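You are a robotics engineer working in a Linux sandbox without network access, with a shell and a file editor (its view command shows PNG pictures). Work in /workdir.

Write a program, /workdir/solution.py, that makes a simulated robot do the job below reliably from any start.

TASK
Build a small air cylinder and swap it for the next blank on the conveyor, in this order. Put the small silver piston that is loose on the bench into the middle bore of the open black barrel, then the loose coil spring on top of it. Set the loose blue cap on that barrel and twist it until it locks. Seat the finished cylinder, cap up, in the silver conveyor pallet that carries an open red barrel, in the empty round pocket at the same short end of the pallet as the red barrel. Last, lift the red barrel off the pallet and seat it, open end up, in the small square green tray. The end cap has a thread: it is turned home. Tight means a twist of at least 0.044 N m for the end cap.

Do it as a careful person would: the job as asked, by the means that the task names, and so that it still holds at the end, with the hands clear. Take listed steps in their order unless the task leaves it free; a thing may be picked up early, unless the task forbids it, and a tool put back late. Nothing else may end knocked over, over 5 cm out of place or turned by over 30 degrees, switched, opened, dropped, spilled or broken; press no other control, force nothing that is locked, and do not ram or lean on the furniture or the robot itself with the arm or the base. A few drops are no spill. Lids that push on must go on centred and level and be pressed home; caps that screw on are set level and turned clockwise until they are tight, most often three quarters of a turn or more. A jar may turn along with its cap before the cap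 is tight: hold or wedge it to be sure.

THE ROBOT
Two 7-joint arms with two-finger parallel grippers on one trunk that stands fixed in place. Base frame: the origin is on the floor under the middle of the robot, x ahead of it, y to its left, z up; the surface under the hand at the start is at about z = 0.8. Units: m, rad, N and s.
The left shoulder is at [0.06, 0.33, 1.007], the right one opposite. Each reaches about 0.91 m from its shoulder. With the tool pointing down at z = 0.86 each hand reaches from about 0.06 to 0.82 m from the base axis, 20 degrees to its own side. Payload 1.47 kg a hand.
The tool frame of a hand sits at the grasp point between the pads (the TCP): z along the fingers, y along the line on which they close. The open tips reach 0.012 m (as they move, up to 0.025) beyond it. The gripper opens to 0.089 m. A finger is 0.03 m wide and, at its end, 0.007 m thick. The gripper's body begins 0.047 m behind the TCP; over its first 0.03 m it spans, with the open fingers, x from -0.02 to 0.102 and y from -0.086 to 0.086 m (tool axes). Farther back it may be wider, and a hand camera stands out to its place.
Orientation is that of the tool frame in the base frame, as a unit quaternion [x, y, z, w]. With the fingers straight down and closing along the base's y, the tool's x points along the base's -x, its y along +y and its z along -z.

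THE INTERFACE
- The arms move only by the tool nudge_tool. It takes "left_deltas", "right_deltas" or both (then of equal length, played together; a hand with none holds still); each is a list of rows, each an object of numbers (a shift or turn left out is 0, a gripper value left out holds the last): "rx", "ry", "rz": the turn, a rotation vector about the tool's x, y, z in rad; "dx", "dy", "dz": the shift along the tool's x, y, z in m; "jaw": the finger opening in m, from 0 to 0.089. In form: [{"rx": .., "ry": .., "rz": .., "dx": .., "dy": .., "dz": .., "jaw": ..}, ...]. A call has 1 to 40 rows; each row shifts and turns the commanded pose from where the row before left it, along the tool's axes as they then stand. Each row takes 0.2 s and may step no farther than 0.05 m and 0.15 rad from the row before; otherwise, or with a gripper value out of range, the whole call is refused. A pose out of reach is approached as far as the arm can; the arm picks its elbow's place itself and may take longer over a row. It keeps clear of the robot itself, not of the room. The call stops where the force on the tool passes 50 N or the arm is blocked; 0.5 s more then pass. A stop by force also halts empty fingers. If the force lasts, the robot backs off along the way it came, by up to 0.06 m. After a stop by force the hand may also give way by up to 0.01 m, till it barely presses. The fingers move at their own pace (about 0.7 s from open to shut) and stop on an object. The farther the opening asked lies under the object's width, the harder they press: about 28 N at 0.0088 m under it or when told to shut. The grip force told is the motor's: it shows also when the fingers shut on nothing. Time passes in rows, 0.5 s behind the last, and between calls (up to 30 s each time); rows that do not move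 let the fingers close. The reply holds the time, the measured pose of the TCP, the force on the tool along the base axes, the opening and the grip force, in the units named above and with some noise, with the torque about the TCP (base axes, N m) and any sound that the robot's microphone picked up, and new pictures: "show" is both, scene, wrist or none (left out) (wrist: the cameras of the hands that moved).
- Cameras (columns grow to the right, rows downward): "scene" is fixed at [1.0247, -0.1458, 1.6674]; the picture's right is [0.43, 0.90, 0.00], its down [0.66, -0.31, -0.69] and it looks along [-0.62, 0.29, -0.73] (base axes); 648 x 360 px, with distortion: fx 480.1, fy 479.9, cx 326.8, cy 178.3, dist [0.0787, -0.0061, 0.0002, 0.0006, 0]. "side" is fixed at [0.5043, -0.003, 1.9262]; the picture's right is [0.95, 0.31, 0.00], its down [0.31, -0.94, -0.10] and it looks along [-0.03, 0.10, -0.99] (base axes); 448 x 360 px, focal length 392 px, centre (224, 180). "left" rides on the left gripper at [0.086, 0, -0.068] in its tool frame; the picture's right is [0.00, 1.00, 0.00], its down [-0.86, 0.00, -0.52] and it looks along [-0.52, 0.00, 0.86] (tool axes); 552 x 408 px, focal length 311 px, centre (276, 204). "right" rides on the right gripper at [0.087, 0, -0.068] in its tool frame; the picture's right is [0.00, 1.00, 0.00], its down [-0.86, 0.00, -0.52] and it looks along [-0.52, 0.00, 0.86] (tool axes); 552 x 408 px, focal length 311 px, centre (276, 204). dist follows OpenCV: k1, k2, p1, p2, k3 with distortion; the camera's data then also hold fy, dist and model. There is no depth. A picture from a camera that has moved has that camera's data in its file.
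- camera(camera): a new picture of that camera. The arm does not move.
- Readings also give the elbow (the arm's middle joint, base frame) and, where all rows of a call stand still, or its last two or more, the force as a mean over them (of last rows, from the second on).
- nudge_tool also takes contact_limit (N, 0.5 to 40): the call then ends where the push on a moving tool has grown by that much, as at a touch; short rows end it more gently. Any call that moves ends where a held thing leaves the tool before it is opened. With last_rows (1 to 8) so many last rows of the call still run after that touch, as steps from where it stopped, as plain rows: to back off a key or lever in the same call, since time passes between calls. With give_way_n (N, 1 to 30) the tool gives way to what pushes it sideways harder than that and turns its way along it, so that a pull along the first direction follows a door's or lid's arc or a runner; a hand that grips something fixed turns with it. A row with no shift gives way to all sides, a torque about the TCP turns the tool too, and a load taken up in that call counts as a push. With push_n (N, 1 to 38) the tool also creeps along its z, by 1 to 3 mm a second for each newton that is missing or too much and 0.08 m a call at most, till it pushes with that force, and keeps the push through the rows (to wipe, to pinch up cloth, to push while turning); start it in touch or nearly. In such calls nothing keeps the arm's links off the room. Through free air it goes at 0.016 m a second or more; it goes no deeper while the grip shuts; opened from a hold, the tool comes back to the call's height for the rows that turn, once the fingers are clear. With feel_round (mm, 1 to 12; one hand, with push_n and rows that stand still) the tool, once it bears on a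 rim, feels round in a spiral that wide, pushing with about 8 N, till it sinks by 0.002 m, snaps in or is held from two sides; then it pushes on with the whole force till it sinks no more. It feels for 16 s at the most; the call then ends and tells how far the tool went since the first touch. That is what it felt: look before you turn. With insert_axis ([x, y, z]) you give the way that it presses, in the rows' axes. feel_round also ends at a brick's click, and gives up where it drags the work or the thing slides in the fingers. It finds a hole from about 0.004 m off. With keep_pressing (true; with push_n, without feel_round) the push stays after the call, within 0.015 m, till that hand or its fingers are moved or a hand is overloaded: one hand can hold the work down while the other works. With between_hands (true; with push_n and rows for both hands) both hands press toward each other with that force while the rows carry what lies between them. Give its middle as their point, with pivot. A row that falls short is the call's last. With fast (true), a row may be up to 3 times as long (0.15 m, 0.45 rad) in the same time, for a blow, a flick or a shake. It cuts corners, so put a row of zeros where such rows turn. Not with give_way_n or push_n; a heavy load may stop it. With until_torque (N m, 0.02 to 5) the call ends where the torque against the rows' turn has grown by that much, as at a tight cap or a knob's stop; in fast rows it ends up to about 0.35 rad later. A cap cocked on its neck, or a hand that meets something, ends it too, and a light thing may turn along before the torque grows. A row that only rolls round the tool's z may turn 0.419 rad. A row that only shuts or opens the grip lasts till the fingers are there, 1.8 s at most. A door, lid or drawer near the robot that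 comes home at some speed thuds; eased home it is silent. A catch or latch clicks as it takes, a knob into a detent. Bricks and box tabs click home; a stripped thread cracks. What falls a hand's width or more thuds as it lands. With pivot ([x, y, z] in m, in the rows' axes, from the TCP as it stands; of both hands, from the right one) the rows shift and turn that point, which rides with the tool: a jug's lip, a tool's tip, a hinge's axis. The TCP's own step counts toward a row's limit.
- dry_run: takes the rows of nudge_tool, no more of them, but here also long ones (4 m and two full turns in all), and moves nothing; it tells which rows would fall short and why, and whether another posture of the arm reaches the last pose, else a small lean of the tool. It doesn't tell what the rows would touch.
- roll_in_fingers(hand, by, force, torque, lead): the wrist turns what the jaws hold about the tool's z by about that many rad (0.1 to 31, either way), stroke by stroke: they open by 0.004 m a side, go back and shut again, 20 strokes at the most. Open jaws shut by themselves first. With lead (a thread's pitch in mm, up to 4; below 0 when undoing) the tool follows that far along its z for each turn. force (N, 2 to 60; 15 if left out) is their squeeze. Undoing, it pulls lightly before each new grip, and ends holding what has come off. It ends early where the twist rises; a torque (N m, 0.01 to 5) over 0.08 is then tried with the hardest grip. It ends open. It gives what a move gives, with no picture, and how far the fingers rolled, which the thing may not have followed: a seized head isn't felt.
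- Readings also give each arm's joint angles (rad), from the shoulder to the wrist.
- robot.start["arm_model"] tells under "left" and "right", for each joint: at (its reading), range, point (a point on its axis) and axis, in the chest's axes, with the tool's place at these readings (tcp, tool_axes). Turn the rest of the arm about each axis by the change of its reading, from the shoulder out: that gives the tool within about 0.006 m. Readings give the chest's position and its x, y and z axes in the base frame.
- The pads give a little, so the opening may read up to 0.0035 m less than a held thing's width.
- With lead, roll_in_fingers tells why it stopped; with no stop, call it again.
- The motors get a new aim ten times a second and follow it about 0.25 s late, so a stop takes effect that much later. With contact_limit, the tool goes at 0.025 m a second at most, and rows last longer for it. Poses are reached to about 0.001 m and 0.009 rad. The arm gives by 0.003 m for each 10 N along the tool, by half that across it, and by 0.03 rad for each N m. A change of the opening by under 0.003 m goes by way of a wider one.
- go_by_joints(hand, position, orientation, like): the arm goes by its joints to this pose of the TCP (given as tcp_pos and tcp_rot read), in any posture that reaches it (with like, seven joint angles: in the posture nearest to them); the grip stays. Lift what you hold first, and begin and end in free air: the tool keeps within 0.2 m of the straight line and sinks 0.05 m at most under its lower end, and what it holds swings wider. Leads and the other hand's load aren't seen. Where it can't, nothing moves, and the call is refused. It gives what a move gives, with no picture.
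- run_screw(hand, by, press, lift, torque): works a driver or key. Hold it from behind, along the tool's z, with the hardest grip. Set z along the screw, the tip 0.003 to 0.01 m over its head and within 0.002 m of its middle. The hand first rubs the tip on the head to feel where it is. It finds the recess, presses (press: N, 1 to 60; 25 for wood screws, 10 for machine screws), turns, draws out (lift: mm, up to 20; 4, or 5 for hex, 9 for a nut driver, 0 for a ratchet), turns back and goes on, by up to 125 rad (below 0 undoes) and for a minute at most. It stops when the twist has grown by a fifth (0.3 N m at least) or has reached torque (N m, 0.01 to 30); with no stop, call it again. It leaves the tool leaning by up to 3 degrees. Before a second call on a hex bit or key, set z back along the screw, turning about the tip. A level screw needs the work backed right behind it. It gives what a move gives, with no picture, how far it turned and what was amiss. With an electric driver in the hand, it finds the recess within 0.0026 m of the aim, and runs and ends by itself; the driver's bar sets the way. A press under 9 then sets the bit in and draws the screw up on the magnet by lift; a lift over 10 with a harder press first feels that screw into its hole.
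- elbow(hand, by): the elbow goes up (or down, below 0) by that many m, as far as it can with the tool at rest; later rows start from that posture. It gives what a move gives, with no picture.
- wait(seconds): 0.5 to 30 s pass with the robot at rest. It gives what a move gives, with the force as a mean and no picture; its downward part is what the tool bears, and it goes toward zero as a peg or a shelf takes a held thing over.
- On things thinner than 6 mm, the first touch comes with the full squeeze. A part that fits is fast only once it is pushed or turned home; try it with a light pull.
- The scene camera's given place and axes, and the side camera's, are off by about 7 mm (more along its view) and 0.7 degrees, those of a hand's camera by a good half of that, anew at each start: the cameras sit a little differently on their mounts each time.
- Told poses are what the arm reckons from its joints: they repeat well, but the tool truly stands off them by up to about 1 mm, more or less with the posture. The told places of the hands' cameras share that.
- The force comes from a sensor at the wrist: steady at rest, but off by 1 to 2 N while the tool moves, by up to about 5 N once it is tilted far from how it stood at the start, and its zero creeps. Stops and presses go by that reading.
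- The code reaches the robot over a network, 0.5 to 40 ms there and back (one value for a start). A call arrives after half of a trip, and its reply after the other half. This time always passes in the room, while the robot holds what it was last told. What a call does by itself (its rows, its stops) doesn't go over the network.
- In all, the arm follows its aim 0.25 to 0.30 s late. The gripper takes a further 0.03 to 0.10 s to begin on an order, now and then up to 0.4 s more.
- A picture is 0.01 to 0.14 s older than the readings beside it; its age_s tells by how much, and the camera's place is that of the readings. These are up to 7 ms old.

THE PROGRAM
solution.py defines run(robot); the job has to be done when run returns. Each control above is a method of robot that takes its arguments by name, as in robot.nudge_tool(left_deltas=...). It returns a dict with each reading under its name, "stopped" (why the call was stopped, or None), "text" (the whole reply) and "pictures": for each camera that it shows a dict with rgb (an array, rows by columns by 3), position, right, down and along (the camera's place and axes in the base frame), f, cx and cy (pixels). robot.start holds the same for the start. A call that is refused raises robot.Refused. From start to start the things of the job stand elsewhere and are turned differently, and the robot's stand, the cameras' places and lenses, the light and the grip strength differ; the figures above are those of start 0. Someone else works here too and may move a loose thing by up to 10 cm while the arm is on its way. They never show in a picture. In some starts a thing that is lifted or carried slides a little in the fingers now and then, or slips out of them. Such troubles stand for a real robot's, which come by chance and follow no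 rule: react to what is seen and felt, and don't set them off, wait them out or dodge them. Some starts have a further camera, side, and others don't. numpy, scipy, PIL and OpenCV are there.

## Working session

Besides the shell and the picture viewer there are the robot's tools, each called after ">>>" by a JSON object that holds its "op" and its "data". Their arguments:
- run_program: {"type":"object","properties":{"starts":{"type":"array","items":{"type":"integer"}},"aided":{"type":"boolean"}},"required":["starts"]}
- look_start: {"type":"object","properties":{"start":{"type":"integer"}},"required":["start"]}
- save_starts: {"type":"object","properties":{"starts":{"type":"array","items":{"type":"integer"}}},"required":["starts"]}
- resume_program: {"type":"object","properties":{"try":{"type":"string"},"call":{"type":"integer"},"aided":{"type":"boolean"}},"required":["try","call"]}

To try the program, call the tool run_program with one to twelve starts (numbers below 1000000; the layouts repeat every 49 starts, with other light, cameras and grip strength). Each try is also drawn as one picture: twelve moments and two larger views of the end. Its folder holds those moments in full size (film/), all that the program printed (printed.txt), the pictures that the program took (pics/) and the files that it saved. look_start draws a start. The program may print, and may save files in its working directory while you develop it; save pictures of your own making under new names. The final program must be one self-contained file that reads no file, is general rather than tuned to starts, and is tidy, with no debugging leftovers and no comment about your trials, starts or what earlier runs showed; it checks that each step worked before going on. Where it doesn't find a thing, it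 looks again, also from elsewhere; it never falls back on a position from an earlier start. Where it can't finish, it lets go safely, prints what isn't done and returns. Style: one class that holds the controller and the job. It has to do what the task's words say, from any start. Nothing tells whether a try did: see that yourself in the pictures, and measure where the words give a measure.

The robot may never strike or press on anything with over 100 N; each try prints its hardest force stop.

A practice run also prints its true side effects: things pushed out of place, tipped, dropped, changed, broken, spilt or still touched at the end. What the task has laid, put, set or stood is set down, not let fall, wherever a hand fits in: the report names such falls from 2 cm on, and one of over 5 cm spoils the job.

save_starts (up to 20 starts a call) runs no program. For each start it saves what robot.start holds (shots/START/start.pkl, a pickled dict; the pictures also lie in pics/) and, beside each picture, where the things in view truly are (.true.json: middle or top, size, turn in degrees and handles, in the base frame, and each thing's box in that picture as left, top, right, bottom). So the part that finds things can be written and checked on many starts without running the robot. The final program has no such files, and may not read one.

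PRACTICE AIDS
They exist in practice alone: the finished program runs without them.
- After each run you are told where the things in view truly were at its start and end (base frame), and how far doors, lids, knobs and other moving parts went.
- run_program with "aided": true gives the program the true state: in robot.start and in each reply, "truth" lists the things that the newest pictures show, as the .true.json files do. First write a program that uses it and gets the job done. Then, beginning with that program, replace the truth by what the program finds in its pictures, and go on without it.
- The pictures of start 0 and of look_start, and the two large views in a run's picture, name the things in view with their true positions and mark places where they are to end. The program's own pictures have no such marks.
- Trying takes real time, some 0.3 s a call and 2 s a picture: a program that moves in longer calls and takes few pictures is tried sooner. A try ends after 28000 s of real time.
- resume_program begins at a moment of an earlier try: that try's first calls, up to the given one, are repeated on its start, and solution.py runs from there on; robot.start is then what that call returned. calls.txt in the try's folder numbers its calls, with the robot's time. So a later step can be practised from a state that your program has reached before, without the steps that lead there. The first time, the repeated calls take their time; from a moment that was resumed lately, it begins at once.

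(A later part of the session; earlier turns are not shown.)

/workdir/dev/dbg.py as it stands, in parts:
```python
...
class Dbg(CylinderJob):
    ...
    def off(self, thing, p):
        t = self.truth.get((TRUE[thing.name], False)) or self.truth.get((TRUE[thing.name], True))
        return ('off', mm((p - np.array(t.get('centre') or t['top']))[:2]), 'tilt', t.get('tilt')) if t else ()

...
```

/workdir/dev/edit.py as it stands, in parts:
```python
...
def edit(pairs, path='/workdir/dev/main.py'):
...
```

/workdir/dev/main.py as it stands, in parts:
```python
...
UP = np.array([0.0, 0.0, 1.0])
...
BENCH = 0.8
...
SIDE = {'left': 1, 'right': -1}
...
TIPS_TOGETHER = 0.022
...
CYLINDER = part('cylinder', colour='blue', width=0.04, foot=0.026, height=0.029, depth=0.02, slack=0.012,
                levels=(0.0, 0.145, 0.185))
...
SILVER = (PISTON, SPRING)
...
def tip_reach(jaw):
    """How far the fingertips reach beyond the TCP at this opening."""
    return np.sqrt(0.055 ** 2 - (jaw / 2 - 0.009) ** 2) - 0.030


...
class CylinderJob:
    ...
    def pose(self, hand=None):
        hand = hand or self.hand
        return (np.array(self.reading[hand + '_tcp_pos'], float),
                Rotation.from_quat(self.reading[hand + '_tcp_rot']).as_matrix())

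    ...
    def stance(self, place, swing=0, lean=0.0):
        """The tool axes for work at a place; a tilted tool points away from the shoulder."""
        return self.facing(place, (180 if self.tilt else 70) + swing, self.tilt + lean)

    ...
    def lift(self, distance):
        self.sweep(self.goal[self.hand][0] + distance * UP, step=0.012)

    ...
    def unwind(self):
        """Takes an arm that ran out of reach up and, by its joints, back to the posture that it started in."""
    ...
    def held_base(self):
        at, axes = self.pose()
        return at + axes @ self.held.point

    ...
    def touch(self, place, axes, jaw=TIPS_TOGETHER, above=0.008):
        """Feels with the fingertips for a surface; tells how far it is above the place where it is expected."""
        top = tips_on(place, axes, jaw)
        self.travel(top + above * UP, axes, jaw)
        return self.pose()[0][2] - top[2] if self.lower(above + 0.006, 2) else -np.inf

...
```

```bash
cd /workdir; sed -n 720,1030p dev/main.py; cat dev/dbg.py; cat dev/edit.py
```

```text
    def way_is_free(self, start, end):
        """Looks whether the bench is bare between two things."""
        middle = (start + end) / 2
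        swing = np.degrees(np.arctan2(*(end - start)[1::-1]) + np.pi / 2 - self.bearing(middle)) * SIDE[self.hand]
        view = self.look_at(middle, self.facing(middle, 50 + (swing - 50) % 180), 0.24, slant=0.3)
        return crowding(view, start, end) < 0.5

    # Handling

    def held_base(self):
        at, axes = self.pose()
        return at + axes @ self.held.point

    def follow_slide(self):
        """Looks whether the held thing has slid in the fingers; under an upright tool it slides straight down.
        Its rounded edges make it seem a little farther off than it is."""
        if self.held.thing.slack:
            view, base = self.look(), self.held_base()
            seen, score = fit([view], self.held.thing, base - 0.004 * UP, 0.008, True)
            slide = seen + 0.013 * (view.origin - seen) - base
            if score > 0.5 and -0.018 < slide[2] < -0.002:
                self.held.point += self.pose()[1].T @ slide * [self.tilt > 0, 0, 1]

    def touch(self, place, axes, jaw=TIPS_TOGETHER, above=0.008):
        """Feels with the fingertips for a surface; tells how far it is above the place where it is expected."""
        top = tips_on(place, axes, jaw)
        self.travel(top + above * UP, axes, jaw)
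        return self.pose()[0][2] - top[2] if self.lower(above + 0.006, 2) else -np.inf

    def grip(self, thing, place, swing, depth, lean=0.0):
        """Shuts the fingers on a thing, with their tips `depth` under its top."""
        axes, wide = self.stance(place, swing, lean), thing.width + 0.01
        goal = tips_on(place + (thing.height - depth) * UP, axes, thing.width)
        self.travel(goal + (depth + 0.03) * UP, axes, wide)
        if self.move(goal, step=0.003, rest=1, contact_limit=3):
            raise RuntimeError(f'the fingers met something on the way to the {thing.name}')
        self.set_jaw(max(thing.width - 0.011, 0.001))
        if not -0.004 < self.reading[self.hand + '_opening'] - thing.width < 0.002:
            self.open_and_leave(wide)
            raise RuntimeError(f'the fingers missed the {thing.name}')
        at, now = self.pose()
        self.last_seen[thing.name] = self.last_held[thing.name] = place
        self.strikes = []
        self.held = SimpleNamespace(thing=thing, swing=swing, point=now.T @ (place - at) * [1, 0, 1])
        self.places.pop(thing.name, None)

    def pick(self, thing):
        """Grips a thing and lifts it just clear."""
        place = self.locate(thing)
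        swings = np.roll((0, -30, 30) if self.tilt else (0, 30, 60, 90, 120, 150), -self.attempt)
        self.grip(thing, place, self.roomiest(place, thing.width, swings), thing.depth)
        if place[2] < BENCH + 0.002:
            self.depot = place
        self.lift(0.01 if thing in (*SILVER, CAP) else 0.02)

    def open_and_leave(self, jaw):
        self.set_jaw(jaw)
        self.lift(0.035)

    def release(self):
        thing, self.held = self.held.thing, None
        self.open_and_leave(thing.width + 0.008)

    def set_down(self):
        self.lower(0.022, 3)
        self.places[self.held.thing.name] = np.r_[self.held_base()[:2], BENCH]
        self.release()

    def put_down(self):
        """Sets the held thing down on the spot of the bench that was cleared last."""
        axes = self.stance(self.depot, self.held.swing)
        self.travel(self.depot + 0.015 * UP - axes @ self.held.point, axes)
        self.set_down()

    def stand_up(self, thing, place, top):
        """Takes a toppled part by its foot with a corner of the fingertips, tips it up and lets it settle.
        A piston that points the wrong way for the wrist is only turned round."""
        swing = np.degrees(np.arctan2(-top[1], -top[0]) - self.bearing(place)) * SIDE[self.hand] % 360
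        backward = not 50 < swing < 310
        if backward:
            top, swing = -top, (swing + 180) % 360
        self.grip(part(thing.name, width=0.0155, height=0.016), place + (0.015 - thing.height / 2) * top * LEVEL,
                  swing - 70, 0.015, lean=-0.14)
        self.depot = place
        self.lift(0.01)
        wrists = {swing: place - 0.25 * self.facing(place, swing, 1.1)[:, 2] for swing in range(240, 300, 15)}
        aside = next((swing for swing, wrist in wrists.items() if np.hypot(*wrist[:2]) > 0.15), 300)
        for swing, tilt in [(70, -0.14)] if backward and thing is PISTON else [(aside, 0.0), (aside, 1.1)]:
            if self.move(self.goal[self.hand][0], self.facing(place, swing, tilt), contact_limit=8):
                raise RuntimeError(f'there is no room to stand the {thing.name} up')
        self.set_down()
        self.places[thing.name] = np.r_[self.pose()[0][:2], BENCH]

    def bring(self, thing, target):
        """Takes a thing to just over its target, skimming the bench where the way is free; returns that place."""
        place, start = self.find(target), self.find(thing)
        if flat_distance(start, place) > 0.04:
            place = self.locate(target)
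        skim = target is BARREL and flat_distance(start, place) > 0.07 and self.way_is_free(start, place)
        self.pick(thing)
        self.offered, axes = thing, self.stance(place, self.held.swing)
        at, goal = self.goal[self.hand][0], place + (target.height + 0.01 + thing.slack) * UP - axes @ self.held.point
        if skim:
            beside = goal + (at - goal) * 0.065 / flat_distance(at, goal)
            self.sweep(np.r_[beside[:2], at[2]], axes, step=0.022)
            self.sweep(np.r_[beside[:2], goal[2]])
        (self.go if skim else self.travel)(goal, axes)
        self.follow_slide()
        if self.lower(self.held_base()[2] - place[2] - target.height - 0.003, 3, step=0.0025):
            self.lift(0.003)
        return place

    def centre(self, place, axes):
        """Brings the held thing's base over a place. The arm's places come in steps of about a millimetre, so
        the last of the miss is taken out by leaning the tool."""
        goal = place - axes @ self.held.point
        goal[2] = self.goal[self.hand][0][2]
        if flat_distance(self.held_base(), place) > 0.0015 or angle_between(self.goal[self.hand][1], axes) > 0.03:
            self.go(goal, axes)
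        for _ in range(6):
            base, (goal, goal_axes) = self.held_base(), self.goal[self.hand]
            miss = (place - base) * LEVEL
            if np.linalg.norm(miss) < 0.00025:
                return
            leaned = turn(np.cross(miss, UP) / (goal - base)[2]) @ goal_axes
            if angle_between(leaned, axes) < 0.025:
                self.sweep(goal, leaned, rest=2)
            else:
                self.sweep(goal + miss + (goal_axes - axes) @ self.held.point * LEVEL, axes, rest=2)

    def insert(self, rim, sink, trials, force):
        """Tries the held thing on the middle of a `rim` till it goes more than `sink` past it; tells whether it did.
        A trial is a further swing and a shift, as a complex number in the tool's x and y. A thing that has slid
        in the fingers bears sooner, so the highest bearing so far counts as the rim."""
        highest, clear = rim[2], 0.003 if self.held.thing in SILVER else 2 * sink + 0.0025
        for swing, shift in trials:
            axes = self.stance(rim, self.held.swing + swing)
            self.centre(rim + shift.real * np.cross(UP, axes[:, 1]) + shift.imag * axes[:, 1], axes)
            if not self.lower(self.held_base()[2] - rim[2] + 2 * sink + 0.008, force):
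                break
            self.follow_slide()
            height = self.held_base()[2]
            if height < highest - sink:
                return True
            highest = max(highest, height)
            self.lift(highest + clear - height)
        return False

    # The job

    def in_bore(self, thing):
        """Feels that nothing stands on the barrel, and looks whether the thing shows bright in its black sleeve."""
        barrel = self.locate(BARREL)
        rise = self.touch(barrel + BARREL.height * UP, self.stance(barrel), jaw=0.003, above=0.028)
        if rise > 0.004:
            self.places[thing.name] = barrel + (BARREL.height + rise - thing.height) * UP
            return False
        barrel = self.locate(BARREL)
        return glint(self.view, barrel, *thing.shows) - glint(self.view, barrel, 0.0105, 0.023) > 0.5

    def load(self, thing):
        """Puts the piston or the spring into the barrel's bore, as far as the fingers can follow it."""
        if self.offered is not thing or thing.name in self.places or not self.in_bore(thing):
            self.offered = None
            self.use_hand_for(BARREL, thing)
            barrel = self.bring(thing, BARREL)
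            if not self.insert(barrel + 0.0245 * UP, 0.004, [(0, shift) for shift in 0.0003 * SPIRAL], 3.5):
                raise RuntimeError(f'the {thing.name} did not go into the bore')
            self.release()
            if not self.in_bore(thing):
                raise RuntimeError(f'the {thing.name} is not in the bore')
        self.loose.remove(thing)

    def cap_is_on(self):
        """Looks whether the cap lies on the barrel; one that is far off its middle is noted to be picked anew."""
        barrel = self.find(BARREL)
        place = self.examine(CYLINDER, barrel)
        if place is not None and flat_distance(place, barrel) > 0.0045:
            self.places[CAP.name] = place + BARREL.height * UP
        return place is not None and CAP.name not in self.places

    def lay_cap(self, barrel):
        self.centre(barrel, self.stance(barrel, self.held.swing))
        if not self.lower(0.012, 2.5):
            raise self.miss(BARREL)
        self.release()

    def square_cap(self):
        """Squeezes cap and barrel from two sides: being equally wide, both move to the fingers' middle."""
        for swing in (90, 0):
            barrel = self.find(BARREL)
            self.grip(CYLINDER, barrel, swing, 0.009)
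            at, axes = self.pose()
            self.places[BARREL.name] = barrel + axes[:, 1] * LEVEL * ((at + 0.018 * axes[:, 2] - barrel) @ axes[:, 1])
            self.release()

    def cap_rise(self):
        """Feels how far the cap stands above where it is when tight."""
        barrel = self.find(BARREL)
        return self.touch(barrel + CYLINDER.height * UP, self.stance(barrel))

    def set_cap(self):
        """Lays the cap on the barrel and tries one heading after another, till its three lugs drop into the
        notches. For that it is held by its very rim, so that the fingers stay above the barrel."""
        if self.offered is not CAP or not self.cap_is_on():
            self.use_hand_for(BARREL, CAP)
            self.lay_cap(self.bring(CAP, BARREL))
            if not self.cap_is_on():
                raise RuntimeError('the cap does not lie on the barrel')
        self.square_cap()
        rise = self.cap_rise()
        if rise > 0.0024:
            base = self.find(BARREL) + (CYLINDER.height - CAP.height + rise) * UP
            self.grip(CAP, base, 0, 0.0035)
            self.lift(0.006)
            if not self.insert(base, 0.0017, [(swing, 0) for swing in (24, 48, 72, 96, 108, 84, 60, 36, 12, 0)], 2.5):
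                self.lay_cap(base)
                raise RuntimeError('the cap did not find the notches')
            self.release()
            rise = self.cap_rise()
        if abs(rise) > 0.0024:
            raise RuntimeError('the cap does not sit in the barrel')
        self.places[CYLINDER.name] = self.places.pop(BARREL.name)

    def twist(self, rows, push):
        """Presses on the cap and turns it clockwise; tells how far it went, if its resistance stopped it."""
        before = self.pose()[1]
        stopped = self.nudge([STILL] * 6 + [{'rz': 0.035}] * rows, push_n=push, until_torque=0.09)
        return angle_between(before, self.pose()[1]) if stopped else np.inf

    def tighten(self):
        """Turns the cap home with the fingertips on its top, whose push also holds the barrel on the bench."""
        self.use_hand_for(CYLINDER)
        place = self.locate(CYLINDER)
        rise = self.touch(place + CYLINDER.height * UP, self.facing(place, 135 + 35 * SIDE[self.hand]))
        if rise < -0.003:
            raise self.miss(CYLINDER)
        push = min(20 + 6 * self.attempt, 35)
        first, second = self.twist(34, push), self.twist(12, push)
        rise = self.pose()[0][2] - tip_reach(TIPS_TOGETHER) - BENCH - CYLINDER.height
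        self.places[CYLINDER.name] = np.r_[self.pose()[0][:2], BENCH]
        self.lift(0.03)
        if first == np.inf or second > 0.09 or rise > 0.0025 or (first < 0.2 and not self.attempt):
            raise RuntimeError('the cap is not tight yet')

    def seat(self, thing, target, floor):
        """Stands a thing on the floor of the pocket or the tray. One that is not then down in it is taken up again,
        so that the next attempt begins with it level on the bench."""
        self.use_hand_for(CYLINDER if target is POCKET else TRAY, BLANK, tilts=(0.0, 0.54, 0.75))
        place = self.bring(thing, target)
        trials = [(0, shift) for shift in 0.00055 * SPIRAL]
        if not self.insert(place + target.height * UP, (target.height - floor) / 2, trials, 4):
            raise RuntimeError(f'the {thing.name} did not go into the {target.name}')
        self.release()
        self.places[thing.name] = place + floor * UP
        off = self.locate(thing) - place
        if np.hypot(*off[:2]) > 0.008 or abs(off[2] - floor) > 0.002:
            self.miss(target)
            self.pick(thing)
            raise RuntimeError(f'the {thing.name} does not sit in the {target.name}')

    def recover(self):
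        """Eases the hand off whatever it met, and sets down what it holds."""
        self.goal[self.hand] = self.pose()
        if self.strained:
            self.unwind()
        elif self.pose()[0][2] < BENCH + 0.22:
            self.move(self.pose()[0] + 0.01 * UP)
        if self.held:
            self.put_down()

    def complete(self, step):
        """Tries a step again and again till it has worked; tells whether it has."""
        for self.attempt in range(ATTEMPTS):
            try:
                if self.attempt and self.hand:
                    self.recover()
                step()
                return True
            except (RuntimeError, self.robot.Refused) as trouble:
                print(f'Trouble: {trouble}.')
        return False

    def withdraw(self):
        """Sets down whatever is still held and takes the hand clear."""
        if self.held:
            self.put_down()
        if self.hand:
            self.park()

    def run(self):
        steps = {'putting the piston into the barrel': lambda: self.load(PISTON),
                 'putting the spring on the piston': lambda: self.load(SPRING),
                 'setting the cap on the barrel': self.set_cap,
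                 'tightening the cap': self.tighten,
                 'seating the cylinder in the pallet': lambda: self.seat(CYLINDER, POCKET, 0.0),
                 'seating the red barrel in the tray': lambda: self.seat(BLANK, TRAY, 0.004)}
        left = list(steps)
        while left and self.complete(steps[left[0]]):
            left.pop(0)
        self.complete(self.withdraw)
        print('Not done: ' + '; '.join(left) + '.' if left else 'The job is done.')


def run(robot):
    CylinderJob(robot).run()


import pickle, sys
np.set_printoptions(precision=4, suppress=True, linewidth=200)
TRUE = {'piston': 'small piston', 'spring': 'coil spring', 'cap': 'end cap', 'black barrel': 'narrow-bore barrel',
        'cylinder': 'narrow-bore barrel', 'red barrel': 'wide-bore barrel', 'tray': 'green sample tray', 'pocket': 'pallet 07 front left pocket'}
FITS = []
TRACE = (CYLINDER, BLANK)
_fit, _fit_mount, _print, _fit_toppled, _relief = fit, fit_mount, print, fit_toppled, relief


def fit_toppled(views, thing, *a):
    r = _fit_toppled(views, thing, *a); FITS.append(('lying', round(float(r[1]), 2))); return r


def relief(*a):
    r = _relief(*a); FITS.append(('relief', round(r, 3))); return r


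def fit(views, thing, *a, **k):
    r = _fit(views, thing, *a, **k); FITS.append((thing.name, round(float(r[1]), 2))); return r


def fit_mount(*a):
    r = _fit_mount(*a); JOB.note('mount', (r[0] * 1000).round(1), r[1], r[2]); return r


def print(*a):
    _print(*a); JOB.note('PRINT', *a)


def mm(v):
    return (np.array(v) * 1000).round(1)


class Dbg(CylinderJob):
    def __init__(self, robot):
        self.out = open('say.txt', 'w'); self.log = []; self.truth = {}; self.calls = 0; self.aim = np.zeros(3)
        super().__init__(robot)
        self.learn(robot.start)

    def learn(self, r):
        for t in r.get('truth', []) or []:
            k = (t['name'], 'top' in t); old = self.truth.get(k)
            if t.get('centre', [0, 0])[1] < -0.6 and t['centre'][0] > 0.68: continue
            self.truth[k] = t
            if old and t.get('centre', [0])[0] < 0.68 and old.get('centre', [0])[0] < 0.68 and 'pallet' not in t['name'] and 'centre' in t and 'tilt' in t and (np.linalg.norm(np.array(t['centre']) - old['centre']) > 0.004 or abs(t['tilt'] - old['tilt']) > 3):
                self.note('      NOW', t['name'], t['centre'], 'tilt', t['tilt'], 'was', old['centre'])

    def note(self, *a):
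        _print('%6.1f' % self.reading['time_s'], *[np.round(x, 4) if isinstance(x, (float, np.ndarray)) else x for x in a], file=self.out, flush=True)

    def state(self, tag):
        r, h = self.reading, self.hand
        self.note(tag, 'call', self.calls, h, r[h + '_tcp_pos'], 'F', r[h + '_ft_force'], 'jaw', r[h + '_opening'], r[h + '_grasp_force'], (r['stopped'] or '')[:130])

    def nudge(self, rows, **o):
        self.calls += 1
        try:
            return super().nudge(rows, **o)
        finally:
            extra = [l for l in self.reading['text'].split('\n') if l and not l.startswith(('left', 'right', 'time', 'chest', 'stopped', 'stops so far'))]
            st = self.reading['stopped']
            if (st and 'changed by as much' not in st and 'torque grew' not in st) or extra:
                self.state('STOP' if st else 'msg')
                if extra: self.note('   ', extra)

    def look(self):
        self.calls += 1
        r = self.robot.camera(camera=self.hand); self.learn(r)
        pic = r['pictures'][self.hand]
        f, names = sys._getframe(1), []
        while f and f.f_code.co_name != 'complete':
            if f.f_code.co_name not in names + ['look_at', '<listcomp>', '<genexpr>', '<lambda>', 'find']: names.append(f.f_code.co_name)
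            f = f.f_back
        tag = '<'.join(names[:3])
        self.log.append(dict(tag=tag, call=self.calls, hand=self.hand, pic={k: v for k, v in pic.items() if k != 'rgb'}, truth=dict(self.truth), mount=self.mount.get(self.hand), pose=self.pose(),
                             held=self.held and (self.held.thing.name, self.held.point.copy()), jaw=self.reading[self.hand + '_opening']))
        self.note('look', len(self.log) - 1, tag, 'call', self.calls)
        self.view = as_view(pic, self.mount.get(self.hand, np.zeros(6)))
        return self.view

    def off(self, thing, p):
        t = self.truth.get((TRUE[thing.name], False)) or self.truth.get((TRUE[thing.name], True))
        return ('off', mm((p - np.array(t.get('centre') or t['top']))[:2]), 'tilt', t.get('tilt')) if t else ()

    def search(self, thing):
        p = super().search(thing); self.note('   found', thing.name, p, *self.off(thing, p)); return p

    def overview(self, place, swing):
        self.note('   overview of', place, swing); return super().overview(place, swing)

    def examine(self, thing, place):
        FITS.clear(); p = super().examine(thing, place)
        self.note('   located', thing.name, p, FITS[:4], *(self.off(thing, p) if p is not None else ())); return p

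    def identify(self, thing, place):
        FITS.clear(); p = None
        try:
            p = super().identify(thing, place); return p
        finally:
            self.note('   located', thing.name, p, FITS[:4], *(self.off(thing, p) if p is not None else ()))

    def stand_up(self, thing, place, top):
        self.note('   stand up', thing.name, place, np.degrees(np.arctan2(top[1], top[0])).round(), *self.off(thing, place), 'yaw', self.truth.get((TRUE[thing.name], False), {}).get('yaw'))
        super().stand_up(thing, place, top)

    def follow_slide(self):
        before = self.held.point.copy(); super().follow_slide()
        if self.held.thing in TRACE:
            t = self.truth.get((TRUE[self.held.thing.name], False)) if 'truth' in self.robot.start else None
            self.note('   SLIDE', mm(self.pose()[1] @ (self.held.point - before)), *(('true-believed', mm(np.array(t['centre']) - self.held_base() - 0.0125 * UP), 'tilt', t['tilt']) if t else ()))

    def set_down(self):
        self.state('set down'); super().set_down()

    def way_is_free(self, a, b):
        r = super().way_is_free(a, b); self.log[-1]['ends'] = (a, b); self.note('   way', r, crowding(self.view, a, b)); return r

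    def roomiest(self, place, width, swings):
        r = super().roomiest(place, width, swings)
        if r != swings[0]: self.note('   roomiest', r, [round(clutter(self.view, place, width, self.stance(place, s)), 2) for s in swings])
        return r

    def centre(self, place, axes):
        self.aim = place; n = self.calls; super().centre(place, axes); self.note('   centred in', self.calls - n, mm((self.held_base() - place)[:2]))

    def lower(self, distance, force, step=0.001):
        r = super().lower(distance, force, step)
        if self.held and (r or step == 0.001):
            extra = ()
            self.note('   PECK', self.held.thing.name, r, 'z', mm(self.held_base()[2] - BENCH), 'drift', mm((self.held_base() - self.aim)[:2]), 'F', self.reading[self.hand + '_ft_force'], 'call', self.calls, *extra)
        return r

    def touch(self, *a, **k):
        r = super().touch(*a, **k); self.note('   top', r * 1000); return r

    def twist(self, *a):
        r = super().twist(*a); self.note('   twist', np.degrees(r), self.pose()[0], self.reading[self.hand + '_moment']); return r

    def in_bore(self, thing):
        r = super().in_bore(thing); b = self.places[BARREL.name]
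        self.note('   in bore', r, glint(self.view, b, *thing.shows) - glint(self.view, b, 0.0105, 0.023)); return r

    def pick(self, thing):
        super().pick(thing); self.state('PICKED ' + thing.name)

    def complete(self, step):
        self.note('STEP', 'call', self.calls, self.hand); return super().complete(step)

    def save(self):
        pickle.dump(self.log, open('log.pkl', 'wb'))


def run(robot):
    global JOB
    JOB = Dbg(robot)
    try:
        JOB.run()
    except Exception:
        import traceback; JOB.note(traceback.format_exc())
    finally:
        JOB.save()
import sys
def edit(pairs, path='/workdir/dev/main.py'):
    s=open(path).read()
    for a,b in pairs:
        if isinstance(a,tuple):
            assert s.count(a[0])==1,(s.count(a[0]),a[0]); i=s.index(a[0]); j=s.index(a[1],i+1); s=s[:i]+b+s[j:]
        else:
            assert s.count(a)==1,(s.count(a),a); s=s.replace(a,b)
    open(path,'w').write(s)
```

```bash
cd /workdir/dev; cat > /tmp/e.py <<'EOF'
from edit import edit
edit([
("""def tips_on(place, axes, jaw):
    \"\"\"Where the TCP is when the fingertips are over a place, with their lowest corners level with it.\"\"\"
    sine = axes[2, 0]
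    return place - axes @ [-0.02 * sine, 0, tip_reach(jaw)] + (0.015 - 0.02 * abs(sine)) * abs(sine) * UP


""", ""),
("""        self.mount, self.view, self.overviews = {}, None, []
""", """        self.mount, self.sag, self.view, self.overviews = {}, dict.fromkeys(SIDE, 0.0), None, []
"""),
("""    def nudge(self, rows, **options):
""", """    def tips_on(self, place, axes, jaw):
        \"\"\"Where the TCP reads when the fingertips are over a place, with their lowest corners level with it.\"\"\"
        sine = axes[2, 0]
        corner = (0.015 - 0.02 * abs(sine)) * abs(sine)
        return place - axes @ [-0.02 * sine, 0, tip_reach(jaw)] + (corner + self.sag[self.hand]) * UP

    def nudge(self, rows, **options):
"""),
("""        \"\"\"Finds how this hand's camera sits on its mount, from views all round a thing on the bench.\"\"\"
""", """        \"\"\"Finds how this hand's camera sits on its mount, from views all round a thing on the bench, and feels
        on that thing how far the hand hangs under its readings.\"\"\"
"""),
("""        self.mount[self.hand], self.places[thing.name] = mount, place
""", """        self.mount[self.hand], self.places[thing.name] = mount, place
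        rise = self.feel_top(thing, place)
        self.sag[self.hand] = rise if abs(rise) < 0.003 else 0.0
"""),
("""            rise = self.touch(found + thing.height * UP, self.stance(place), jaw=0.03, above=0.014)
            self.lift(0.01)
""", """            rise = self.feel_top(thing, found)
"""),
("        top = tips_on(place, axes, jaw)\n", "        top = self.tips_on(place, axes, jaw)\n"),
("        goal = tips_on(place + (thing", "        goal = self.tips_on(place + (thing"),
("""    def grip(self, thing, place, swing, depth, lean=0.0):
""", """    def feel_top(self, thing, place):
        \"\"\"Touches a thing's rim on two sides; tells how much higher the thing stands than at this place.\"\"\"
        rise = self.touch(place + thing.height * UP, self.stance(place), jaw=thing.width - 0.01, above=0.014)
        self.lift(0.01)
        return rise

    def grip(self, thing, place, swing, depth, lean=0.0):
"""),
("""        self.places[thing.name] = np.r_[self.pose()[0][:2], BENCH]

    def bring""", """        self.places[thing.name] = np.r_[self.pose()[0][:2], BENCH]
        self.unwind()

    def bring"""),
("""        \"\"\"Takes an arm that ran out of reach up and, by its joints, back to the posture that it started in.\"\"\"
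""", """        \"\"\"Takes an arm that is wound up or out of reach up and, by its joints, back to its first posture.\"\"\"
"""),
("""        in the fingers bears sooner, so the highest bearing so far counts as the rim.\"\"\"
        highest, clear = rim[2], 0.003 if self.held.thing in SILVER else 2 * sink + 0.0025
""", """        in the fingers bears sooner, so the hand's highest stop so far also counts as being on the rim.\"\"\"
        highest = (rim + self.pose()[0] - self.held_base())[2]
        clear = 0.003 if self.held.thing in SILVER else 2 * sink + 0.0025
"""),
("""            height = self.held_base()[2]
            if height < highest - sink:
""", """            height = self.pose()[0][2]
            if min(height - highest, self.held_base()[2] - rim[2]) < -sink:
"""),
("""        rise = self.pose()[0][2] - tip_reach(TIPS_TOGETHER) - BENCH - CYLINDER.height
        self.places[CYLINDER.name] = np.r_[self.pose()[0][:2], BENCH]
""", """        at, axes = self.pose()
        rise = (at - self.tips_on(place + CYLINDER.height * UP, axes, TIPS_TOGETHER))[2]
        self.places[CYLINDER.name] = np.r_[at[:2], BENCH]
"""),
("abs(off[2] - floor) > 0.002:", "abs(off[2] - floor) > 0.0017:"),
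])
EOF
PYTHONPATH=. python /tmp/e.py; grep -n "tips_on\|sag" main.py; awk 'length>120' main.py; cat main.py dbg.py > ../solution.py; python -c "import ast;ast.parse(open('/workdir/solution.py').read())"; cat brief.py
```

```text
402:        self.mount, self.sag, self.view, self.overviews = {}, dict.fromkeys(SIDE, 0.0), None, []
439:    def tips_on(self, place, axes, jaw):
443:        return place - axes @ [-0.02 * sine, 0, tip_reach(jaw)] + (corner + self.sag[self.hand]) * UP
665:        self.sag[self.hand] = rise if abs(rise) < 0.003 else 0.0
747:        top = self.tips_on(place, axes, jaw)
760:        goal = self.tips_on(place + (thing.height - depth) * UP, axes, thing.width)
970:        rise = (at - self.tips_on(place + CYLINDER.height * UP, axes, TIPS_TOGETHER))[2]
"""one-paragraph digest of runs: python dev/brief.py 019"""
import sys,glob,re
for d in sorted(glob.glob(f'/workdir/runs/{sys.argv[1]}*'),key=lambda d:(d.split('/')[-1][:3],int(d.split('start')[-1]))):
    T=open(d+'/say.txt').read().split('\n'); out=[]; pecks={}; low=[]
    for l in T:
        if 'PECK' in l: w=l.split('PECK ')[1].split(); pecks.setdefault(w[0],[]).append(re.search(r' z (\S+)',l).group(1))
        if 'PRINT' in l or 'STOP' in l or 'msg' in l or "['" in l or 'Error' in l: out.append(l.strip()[:230])
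        if 'NOW' in l and int(l.split('tilt ')[1].split()[0])>3: out.append(l.strip())
        if 'SLIDE' in l and '[0. 0. 0.]' not in l: out.append(l.strip())
        if ' way ' in l and 'PRINT' not in l: pecks.setdefault('way',[]).append(l.split()[-1][:4])
        if '  top ' in l: pecks.setdefault('top',[]).append(l.split()[-1][:4])
        if 'twist' in l: pecks.setdefault('twist',[]).append(l.split()[2][:4])
        if 'in bore' in l: pecks.setdefault('bore',[]).append(l.split()[-1][:4])
        if 'mount' in l: pecks.setdefault('mount',[]).append(l.split()[-1][:4])
        if 'located' in l and 'None' not in l.split('[(')[0]:
            n,s=max([x for x in re.findall(r"\('([a-z ]+)', ([\d.-]+)\)",l) if x[0] not in('relief','lying')],key=lambda x:float(x[1]))
            if float(s)<(0.33 if n in('piston','spring') else 0.72): low.append(f'{n} {s}')
        m=re.search(r"'relief', ([\d.]+)",l)
        if m and float(m.group(1))>0.03: low.append('relief '+m.group(1))
    print(d.split('/')[-1],sum(' look ' in l for l in T),'pics',' '.join(f"{k}:{','.join(v)}" for k,v in pecks.items()),'LOW',low)
    for l in out[:int(sys.argv[2]) if len(sys.argv)>2 else 8]:
        if 'job is done' not in l and 'that is the' not in l: print('     ',l)
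    if 'job is done' not in ''.join(T): print('      ***** FAILED')
```

>>> {"op": "run_program", "data": {"starts": [43,44,45,46,47,48,32,37,49,50], "aided": true}}

```text
start 43: the program ran to its end; ended at 466 s after 296 calls; force stops 0; side effects: none; picture: runs/035_start43/film.png
truly, at the start (base frame, m): small piston middle [0.453, -0.223, 0.811], turned -136.0 degrees; barrel black top [0.381, -0.099, 0.802], turned 179.0 degrees; coil spring middle [0.345, -0.299, 0.808], turned 59.0 degrees; narrow-bore barrel middle [0.381, -0.099, 0.812], turned -144.0 degrees; pallet 07 front left pocket top [0.711, 0.274, 0.965], turned -90.0 degrees; wide-bore barrel middle [0.711, 0.208, 0.977], turned -80.0 degrees; green sample tray top [0.533, 0.046, 0.804], turned 59.0 degrees; end cap middle [0.43, -0.161, 0.804], turned -90.0 degrees; green sample tray middle [0.533, 0.046, 0.805], turned 59.0 degrees
truly, at the end (base frame, m): small piston middle [0.712, 0.275, 0.978], turned -74.0 degrees; barrel black top [0.711, 0.275, 0.967], turned -151.0 degrees; narrow-bore barrel middle [0.711, 0.275, 0.977], turned -114.0 degrees; pallet 07 front left pocket top [0.711, 0.274, 0.965], turned -90.0 degrees; wide-bore barrel middle [0.533, 0.046, 0.816], turned -100.0 degrees; green sample tray top [0.533, 0.046, 0.804], turned 59.0 degrees; belt start button middle [0.555, -0.445, 0.854], slid to -0.0 (shut 0.0, open 0.003)
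truly, parts that move: left data plug front screw turns from 0 (shut) to 720 (open) degrees: 0 at the start, 0 to 0 on the way, 0 at the end; breaker box door turns from 0 (shut) to 100 (open) degrees: 0 at the start, 0 to 0 on the way, 0 at the end; belt start button slides from 0 (shut) to 3 (open) mm: -0 at the start, -0 to -0 on the way, -0 at the end; right data plug front screw turns from 0 (shut) to 720 (open) degrees: 0 at the start, 0 to 0 on the way, 0 at the end; main switch turns from 0 (shut) to 90 (open) degrees: 90 at the start, 90 to 90 on the way, 90 at the end; belt stop button slides from 0 (shut) to 3 (open) mm: -0 at the start, -0 to -0 on the way, -0 at the end; right data plug back screw turns from 0 (shut) to 720 (open) degrees: 0 at the start, 0 to 0 on the way, 0 at the end; cap feed button slides from 0 (shut) to 3 (open) mm: -0 at the start, -0 to -0 on the way, -0 at the end
Trouble: the black barrel is not where it was seen.
The job is done.

start 44: the program ran to its end; ended at 490 s after 315 calls; force stops 0; side effects: none; picture: runs/035_start44/film.png
truly, at the start (base frame, m): small piston middle [0.464, -0.138, 0.811], turned -28.0 degrees; barrel black top [0.368, -0.04, 0.802], turned -5.0 degrees; coil spring middle [0.402, -0.196, 0.808], turned -138.0 degrees; narrow-bore barrel middle [0.368, -0.04, 0.812], turned 32.0 degrees; pallet 07 front left pocket top [0.761, 0.224, 0.965], turned -90.0 degrees; wide-bore barrel middle [0.761, 0.158, 0.977], turned -80.0 degrees; green sample tray top [0.57, -0.012, 0.804], turned -29.0 degrees; end cap middle [0.397, -0.25, 0.804], turned -90.0 degrees; relay module middle [0.567, -0.175, 0.821], turned -78.0 degrees
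truly, at the end (base frame, m): barrel black top [0.761, 0.223, 0.967], turned 32.0 degrees; narrow-bore barrel middle [0.761, 0.223, 0.977], turned 69.0 degrees; pallet 07 front left pocket top [0.761, 0.224, 0.965], turned -90.0 degrees; wide-bore barrel middle [0.569, -0.013, 0.816], turned -100.0 degrees; green sample tray top [0.57, -0.012, 0.804], turned -29.0 degrees; belt stop button middle [0.605, -0.543, 0.854], slid to -0.0 (shut 0.0, open 0.003)
truly, parts that move: breaker box door turns from 0 (shut) to 100 (open) degrees: 0 at the start, 0 to 0 on the way, 0 at the end; circuit breaker turns from 0 (shut) to 50 (open) degrees: 50 at the start, 50 to 50 on the way, 50 at the end; left data plug front screw turns from 0 (shut) to 720 (open) degrees: 0 at the start, 0 to 0 on the way, 0 at the end; right data plug front screw turns from 0 (shut) to 720 (open) degrees: 0 at the start, 0 to 0 on the way, 0 at the end; belt start button slides from 0 (shut) to 3 (open) mm: -0 at the start, -0 to -0 on the way, -0 at the end; main switch turns from 0 (shut) to 90 (open) degrees: 90 at the start, 90 to 90 on the way, 90 at the end; belt stop button slides from 0 (shut) to 3 (open) mm: -0 at the start, -0 to -0 on the way, -0 at the end; right data plug back screw turns from 0 (shut) to 720 (open) degrees: 0 at the start, 0 to 0 on the way, 0 at the end
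Trouble: the spring is not where it was seen.
The job is done.

start 45: the program ran to its end; ended at 509 s after 333 calls; force stops 0; side effects: none; picture: runs/035_start45/film.png
truly, at the start (base frame, m): small piston middle [0.504, 0.135, 0.811], turned -95.0 degrees; barrel black top [0.317, 0.248, 0.802], turned 85.0 degrees; coil spring middle [0.482, -0.008, 0.808], turned -86.0 degrees; narrow-bore barrel middle [0.317, 0.248, 0.812], turned 122.0 degrees; pallet 07 front left pocket top [0.344, 0.662, 0.965], turned -45.0 degrees; wide-bore barrel middle [0.391, 0.615, 0.977], turned -35.0 degrees; green sample tray top [0.559, 0.193, 0.804], turned 134.0 degrees; workpiece pallet middle [0.407, 0.677, 0.951], turned -45.0 degrees; end cap middle [0.395, 0.042, 0.804], turned -45.0 degrees; left data plug front screw middle [0.515, 0.461, 0.864], turned to 0.0 degrees (shut 0.0, open 720.0); left data plug middle [0.532, 0.478, 0.856], turned -45.0 degrees; relay module middle [0.462, 0.215, 0.821], turned -33.0 degrees
truly, at the end (base frame, m): small piston middle [0.344, 0.662, 0.978], turned -21.0 degrees; barrel black top [0.344, 0.662, 0.967], turned 146.0 degrees; narrow-bore barrel middle [0.344, 0.662, 0.977], turned -177.0 degrees; pallet 07 front left pocket top [0.344, 0.662, 0.965], turned -45.0 degrees; wide-bore barrel middle [0.559, 0.192, 0.816], turned -91.0 degrees; green sample tray top [0.559, 0.193, 0.804], turned 134.0 degrees; end cap middle [0.344, 0.662, 0.99], turned 77.0 degrees; workpiece pallet middle [0.407, 0.677, 0.951], turned -45.0 degrees; left data plug front screw middle [0.515, 0.461, 0.864], turned to 0.0 degrees (shut 0.0, open 720.0); workpiece pallet middle [0.533, 0.805, 0.951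], turned -45.0 degrees; left data plug middle [0.532, 0.478, 0.856], turned -45.0 degrees
truly, parts that move: left data plug front screw turns from 0 (shut) to 720 (open) degrees: 0 at the start, 0 to 0 on the way, 0 at the end; breaker box door turns from 0 (shut) to 100 (open) degrees: 0 at the start, 0 to 0 on the way, 0 at the end; belt start button slides from 0 (shut) to 3 (open) mm: -0 at the start, -0 to -0 on the way, -0 at the end; belt stop button slides from 0 (shut) to 3 (open) mm: -0 at the start, -0 to -0 on the way, -0 at the end; main switch turns from 0 (shut) to 90 (open) degrees: 90 at the start, 90 to 90 on the way, 90 at the end; right data plug front screw turns from 0 (shut) to 720 (open) degrees: 0 at the start, 0 to 0 on the way, 0 at the end; cap feed button slides from 0 (shut) to 3 (open) mm: -0 at the start, -0 to -0 on the way, -0 at the end; left data plug back screw turns from 0 (shut) to 720 (open) degrees: 0 at the start, 0 to 0 on the way, 0 at the end
The job is done.

start 46: the program ran to its end; ended at 500 s after 331 calls; force stops 0; side effects: none; picture: runs/035_start46/film.png
truly, at the start (base frame, m): small piston middle [0.314, -0.251, 0.811], turned 70.0 degrees; barrel black top [0.325, -0.027, 0.802], turned -136.0 degrees; coil spring middle [0.431, -0.035, 0.808], turned -143.0 degrees; narrow-bore barrel middle [0.325, -0.027, 0.812], turned -99.0 degrees; pallet 07 front left pocket top [0.711, 0.274, 0.965], turned -90.0 degrees; wide-bore barrel middle [0.711, 0.208, 0.977], turned -80.0 degrees; green sample tray top [0.513, -0.003, 0.804], turned 48.0 degrees
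truly, at the end (base frame, m): small piston middle [0.712, 0.274, 0.978], turned 92.0 degrees; barrel black top [0.712, 0.274, 0.967], turned -93.0 degrees; narrow-bore barrel middle [0.712, 0.274, 0.977], turned -56.0 degrees; pallet 07 front left pocket top [0.711, 0.274, 0.965], turned -90.0 degrees; wide-bore barrel middle [0.513, -0.003, 0.816], turned -106.0 degrees; green sample tray top [0.513, -0.003, 0.804], turned 48.0 degrees
truly, parts that move: cap feed button slides from 0 (shut) to 3 (open) mm: -0 at the start, -0 to -0 on the way, -0 at the end; spring feed button slides from 0 (shut) to 3 (open) mm: -0 at the start, -0 to -0 on the way, -0 at the end; belt stop button slides from 0 (shut) to 3 (open) mm: -0 at the start, -0 to -0 on the way, -0 at the end; belt start button slides from 0 (shut) to 3 (open) mm: -0 at the start, -0 to -0 on the way, -0 at the end; breaker box door turns from 0 (shut) to 100 (open) degrees: 0 at the start, 0 to 0 on the way, 0 at the end; circuit breaker turns from 0 (shut) to 50 (open) degrees: 50 at the start, 50 to 50 on the way, 50 at the end; left data plug front screw turns from 0 (shut) to 720 (open) degrees: 0 at the start, 0 to 0 on the way, 0 at the end; right data plug front screw turns from 0 (shut) to 720 (open) degrees: 0 at the start, 0 to 0 on the way, 0 at the end
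Trouble: that is the spring, not the piston.
Trouble: the piston slipped out of the fingers.
The job is done.

start 47: the program ran to its end; ended at 457 s after 302 calls; force stops 0; side effects: none; picture: runs/035_start47/film.png
truly, at the start (base frame, m): small piston middle [0.414, -0.318, 0.811], turned -138.0 degrees; barrel black top [0.364, -0.116, 0.802], turned 136.0 degrees; coil spring middle [0.39, -0.206, 0.808], turned 116.0 degrees; narrow-bore barrel middle [0.364, -0.116, 0.812], turned 173.0 degrees; pallet 07 front left pocket top [0.711, 0.274, 0.965], turned -90.0 degrees; wide-bore barrel middle [0.711, 0.208, 0.977], turned -80.0 degrees; green sample tray top [0.552, 0.037, 0.804], turned -82.0 degrees; green sample tray middle [0.552, 0.037, 0.805], turned -82.0 degrees; relay module middle [0.469, -0.125, 0.821], turned -78.0 degrees
truly, at the end (base frame, m): small piston middle [0.711, 0.274, 0.978], turned -71.0 degrees; barrel black top [0.71, 0.274, 0.967], turned 179.0 degrees; narrow-bore barrel middle [0.71, 0.274, 0.977], turned -144.0 degrees; pallet 07 front left pocket top [0.711, 0.274, 0.965], turned -90.0 degrees; wide-bore barrel middle [0.551, 0.036, 0.816], turned -100.0 degrees; green sample tray top [0.552, 0.037, 0.804], turned -82.0 degrees; belt stop button middle [0.555, -0.493, 0.854], slid to -0.0 (shut 0.0, open 0.003); belt start button middle [0.555, -0.445, 0.854], slid to -0.0 (shut 0.0, open 0.003)
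truly, parts that move: left data plug front screw turns from 0 (shut) to 720 (open) degrees: 0 at the start, 0 to 0 on the way, 0 at the end; breaker box door turns from 0 (shut) to 100 (open) degrees: 0 at the start, 0 to 0 on the way, 0 at the end; belt start button slides from 0 (shut) to 3 (open) mm: -0 at the start, -0 to -0 on the way, -0 at the end; belt stop button slides from 0 (shut) to 3 (open) mm: -0 at the start, -0 to -0 on the way, -0 at the end; main switch turns from 0 (shut) to 90 (open) degrees: 90 at the start, 90 to 90 on the way, 90 at the end; right data plug front screw turns from 0 (shut) to 720 (open) degrees: 0 at the start, 0 to 0 on the way, 0 at the end; left data plug back screw turns from 0 (shut) to 720 (open) degrees: 0 at the start, 0 to 0 on the way, 0 at the end; cap feed button slides from 0 (shut) to 3 (open) mm: -0 at the start, -0 to -0 on the way, -0 at the end
Trouble: that is the spring, not the piston.
The job is done.

start 48: the program ran to its end; ended at 460 s after 308 calls; force stops 0; side effects: none; picture: runs/035_start48/film.png
truly, at the start (base frame, m): small piston middle [0.272, -0.002, 0.811], turned -28.0 degrees; barrel black top [0.333, 0.023, 0.802], turned -1.0 degrees; coil spring middle [0.447, 0.066, 0.808], turned -173.0 degrees; narrow-bore barrel middle [0.333, 0.023, 0.812], turned 36.0 degrees; pallet 07 front left pocket top [0.711, 0.324, 0.965], turned -90.0 degrees; wide-bore barrel middle [0.711, 0.258, 0.977], turned -80.0 degrees; green sample tray top [0.545, 0.088, 0.804], turned 30.0 degrees; end cap middle [0.473, -0.15, 0.804], turned -90.0 degrees
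truly, at the end (base frame, m): barrel black top [0.711, 0.323, 0.967], turned 40.0 degrees; narrow-bore barrel middle [0.711, 0.323, 0.977], turned 77.0 degrees; pallet 07 front left pocket top [0.711, 0.324, 0.965], turned -90.0 degrees; wide-bore barrel middle [0.545, 0.088, 0.816], turned -100.0 degrees; green sample tray top [0.545, 0.088, 0.804], turned 30.0 degrees; emergency stop button middle [0.615, -0.633, 0.877], slid to 0.0 (shut 0.0, open 0.007)
truly, parts that move: breaker box door turns from 0 (shut) to 100 (open) degrees: 0 at the start, 0 to 0 on the way, 0 at the end; left data plug front screw turns from 0 (shut) to 720 (open) degrees: 0 at the start, 0 to 0 on the way, 0 at the end; left data plug back screw turns from 0 (shut) to 720 (open) degrees: 0 at the start, 0 to 0 on the way, 0 at the end; circuit breaker turns from 0 (shut) to 50 (open) degrees: 50 at the start, 50 to 50 on the way, 50 at the end; main switch turns from 0 (shut) to 90 (open) degrees: 90 at the start, 90 to 90 on the way, 90 at the end; belt start button slides from 0 (shut) to 3 (open) mm: -0 at the start, -0 to -0 on the way, -0 at the end; right data plug front screw turns from 0 (shut) to 720 (open) degrees: 0 at the start, 0 to 0 on the way, 0 at the end; belt direction switch turns from 0 (shut) to 90 (open) degrees: 0 at the start, 0 to 0 on the way, 0 at the end
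Trouble: that is the spring, not the piston.
The job is done.

start 32: the program ran to its end; ended at 450 s after 302 calls; force stops 0; side effects: none; picture: runs/035_start32/film.png
truly, at the start (base frame, m): small piston middle [0.297, -0.047, 0.811], turned -66.0 degrees; barrel black top [0.45, -0.116, 0.802], turned 128.0 degrees; coil spring middle [0.382, -0.086, 0.808], turned -175.0 degrees; narrow-bore barrel middle [0.45, -0.116, 0.812], turned 165.0 degrees; pallet 07 front left pocket top [0.711, 0.274, 0.965], turned -90.0 degrees; wide-bore barrel middle [0.711, 0.208, 0.977], turned -80.0 degrees; green sample tray top [0.566, 0.022, 0.804], turned 60.0 degrees
truly, at the end (base frame, m): small piston middle [0.711, 0.273, 0.978], turned -49.0 degrees; barrel black top [0.711, 0.273, 0.967], turned 166.0 degrees; narrow-bore barrel middle [0.711, 0.273, 0.977], turned -157.0 degrees; pallet 07 front left pocket top [0.711, 0.274, 0.965], turned -90.0 degrees; wide-bore barrel middle [0.565, 0.022, 0.816], turned -100.0 degrees; green sample tray top [0.566, 0.022, 0.804], turned 60.0 degrees
truly, parts that move: left data plug front screw turns from 0 (shut) to 720 (open) degrees: 0 at the start, 0 to 0 on the way, 0 at the end; left data plug back screw turns from 0 (shut) to 720 (open) degrees: 0 at the start, 0 to 0 on the way, 0 at the end; belt start button slides from 0 (shut) to 3 (open) mm: -0 at the start, -0 to -0 on the way, -0 at the end; breaker box door turns from 0 (shut) to 100 (open) degrees: 0 at the start, 0 to 0 on the way, 0 at the end; right data plug front screw turns from 0 (shut) to 720 (open) degrees: 0 at the start, 0 to 0 on the way, 0 at the end; main switch turns from 0 (shut) to 90 (open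) degrees: 90 at the start, 90 to 90 on the way, 90 at the end; belt direction switch turns from 0 (shut) to 90 (open) degrees: 0 at the start, 0 to 0 on the way, 0 at the end; circuit breaker turns from 0 (shut) to 50 (open) degrees: 50 at the start, 50 to 50 on the way, 50 at the end
Trouble: that is the spring, not the piston.
The job is done.

start 37: the program ran to its end; ended at 496 s after 318 calls; force stops 0; side effects: none; picture: runs/035_start37/film.png
truly, at the start (base frame, m): small piston middle [0.318, -0.296, 0.811], turned 123.0 degrees; barrel black top [0.365, 0.062, 0.802], turned -164.0 degrees; coil spring middle [0.416, 0.068, 0.808], turned -27.0 degrees; narrow-bore barrel middle [0.365, 0.062, 0.812], turned -127.0 degrees; pallet 07 front left pocket top [0.761, 0.324, 0.965], turned -90.0 degrees; wide-bore barrel middle [0.761, 0.258, 0.977], turned -80.0 degrees; green sample tray top [0.584, -0.177, 0.804], turned -54.0 degrees
truly, at the end (base frame, m): barrel black top [0.762, 0.324, 0.967], turned -138.0 degrees; narrow-bore barrel middle [0.762, 0.324, 0.977], turned -101.0 degrees; pallet 07 front left pocket top [0.761, 0.324, 0.965], turned -90.0 degrees; wide-bore barrel middle [0.585, -0.177, 0.816], turned -118.0 degrees; green sample tray top [0.584, -0.177, 0.804], turned -54.0 degrees; spring feed button middle [0.605, -0.539, 0.854], slid to -0.0 (shut 0.0, open 0.003)
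truly, parts that move: spring feed button slides from 0 (shut) to 3 (open) mm: -0 at the start, -0 to -0 on the way, -0 at the end; breaker box door turns from 0 (shut) to 100 (open) degrees: 0 at the start, 0 to 0 on the way, 0 at the end; circuit breaker turns from 0 (shut) to 50 (open) degrees: 50 at the start, 50 to 50 on the way, 50 at the end; left data plug front screw turns from 0 (shut) to 720 (open) degrees: 0 at the start, 0 to 0 on the way, 0 at the end; belt start button slides from 0 (shut) to 3 (open) mm: -0 at the start, -0 to -0 on the way, -0 at the end; belt stop button slides from 0 (shut) to 3 (open) mm: -0 at the start, -0 to -0 on the way, -0 at the end; cap feed button slides from 0 (shut) to 3 (open) mm: -0 at the start, -0 to -0 on the way, -0 at the end; main switch turns from 0 (shut) to 90 (open) degrees: 90 at the start, 90 to 90 on the way, 90 at the end
Trouble: that is the spring, not the piston.
Trouble: the cap does not lie on the barrel.
Trouble: the cap is not tight yet.
The job is done.

start 49: the program ran to its end; ended at 446 s after 303 calls; force stops 0; side effects: none; picture: runs/035_start49/film.png
truly, at the start (base frame, m): small piston middle [0.444, -0.192, 0.811], turned 26.0 degrees; barrel black top [0.367, -0.074, 0.802], turned -153.0 degrees; coil spring middle [0.277, -0.046, 0.808], turned -3.0 degrees; narrow-bore barrel middle [0.367, -0.074, 0.812], turned -116.0 degrees; pallet 07 front left pocket top [0.711, 0.274, 0.965], turned -90.0 degrees; wide-bore barrel middle [0.711, 0.208, 0.977], turned -80.0 degrees; green sample tray top [0.518, -0.033, 0.804], turned 141.0 degrees
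truly, at the end (base frame, m): barrel black top [0.712, 0.274, 0.967], turned -112.0 degrees; narrow-bore barrel middle [0.712, 0.274, 0.977], turned -75.0 degrees; pallet 07 front left pocket top [0.711, 0.274, 0.965], turned -90.0 degrees; wide-bore barrel middle [0.518, -0.033, 0.816], turned -108.0 degrees; green sample tray top [0.518, -0.033, 0.804], turned 141.0 degrees; cap feed button middle [0.555, -0.541, 0.854], slid to -0.0 (shut 0.0, open 0.003); spring feed button middle [0.555, -0.589, 0.854], slid to -0.0 (shut 0.0, open 0.003); belt stop button middle [0.555, -0.493, 0.854], slid to -0.0 (shut 0.0, open 0.003); belt start button middle [0.555, -0.445, 0.854], slid to -0.0 (shut 0.0, open 0.003)
truly, parts that move: breaker box door turns from 0 (shut) to 100 (open) degrees: 0 at the start, 0 to 0 on the way, 0 at the end; circuit breaker turns from 0 (shut) to 50 (open) degrees: 50 at the start, 50 to 50 on the way, 50 at the end; left data plug front screw turns from 0 (shut) to 720 (open) degrees: 0 at the start, 0 to 0 on the way, 0 at the end; belt start button slides from 0 (shut) to 3 (open) mm: -0 at the start, -0 to -0 on the way, -0 at the end; right data plug front screw turns from 0 (shut) to 720 (open) degrees: 0 at the start, 0 to 0 on the way, 0 at the end; main switch turns from 0 (shut) to 90 (open) degrees: 90 at the start, 90 to 90 on the way, 90 at the end; belt stop button slides from 0 (shut) to 3 (open) mm: -0 at the start, -0 to -0 on the way, -0 at the end; right data plug back screw turns from 0 (shut) to 720 (open) degrees: 0 at the start, 0 to 0 on the way, 0 at the end
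Trouble: that is the spring, not the piston.
The job is done.

start 50: the program ran to its end; ended at 711 s after 489 calls; force stops 0; side effects: none; picture: runs/035_start50/film.png
truly, at the start (base frame, m): small piston middle [0.299, -0.091, 0.811], turned 175.0 degrees; barrel black top [0.435, -0.058, 0.802], turned -64.0 degrees; coil spring middle [0.398, -0.296, 0.808], turned -66.0 degrees; narrow-bore barrel middle [0.435, -0.058, 0.812], turned -27.0 degrees; pallet 07 front left pocket top [0.711, 0.224, 0.965], turned -90.0 degrees; wide-bore barrel middle [0.711, 0.158, 0.977], turned -80.0 degrees; green sample tray top [0.573, 0.002, 0.804], turned -173.0 degrees; end cap middle [0.43, -0.203, 0.804], turned -90.0 degrees
truly, at the end (base frame, m): small piston middle [0.711, 0.224, 0.978], turned -166.0 degrees; barrel black top [0.71, 0.224, 0.967], turned -32.0 degrees; coil spring middle [0.711, 0.223, 0.98], turned -12.0 degrees; narrow-bore barrel middle [0.71, 0.224, 0.977], turned 5.0 degrees; pallet 07 front left pocket top [0.711, 0.224, 0.965], turned -90.0 degrees; wide-bore barrel middle [0.573, 0.002, 0.816], turned -98.0 degrees; green sample tray top [0.573, 0.002, 0.804], turned -173.0 degrees
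truly, parts that move: left data plug front screw turns from 0 (shut) to 720 (open) degrees: 0 at the start, 0 to 0 on the way, 0 at the end; left data plug back screw turns from 0 (shut) to 720 (open) degrees: 0 at the start, 0 to 0 on the way, 0 at the end; breaker box door turns from 0 (shut) to 100 (open) degrees: 0 at the start, 0 to 0 on the way, 0 at the end; circuit breaker turns from 0 (shut) to 50 (open) degrees: 50 at the start, 50 to 50 on the way, 50 at the end; belt start button slides from 0 (shut) to 3 (open) mm: -0 at the start, -0 to -0 on the way, -0 at the end; main switch turns from 0 (shut) to 90 (open) degrees: 90 at the start, 90 to 90 on the way, 90 at the end; belt stop button slides from 0 (shut) to 3 (open) mm: -0 at the start, -0 to -0 on the way, -0 at the end; cap feed button slides from 0 (shut) to 3 (open) mm: -0 at the start, -0 to -0 on the way, -0 at the end
Trouble: the piston is not where it was seen.
Trouble: the piston did not go into the bore.
Trouble: the hand was stopped on its way.
The job is done.
```

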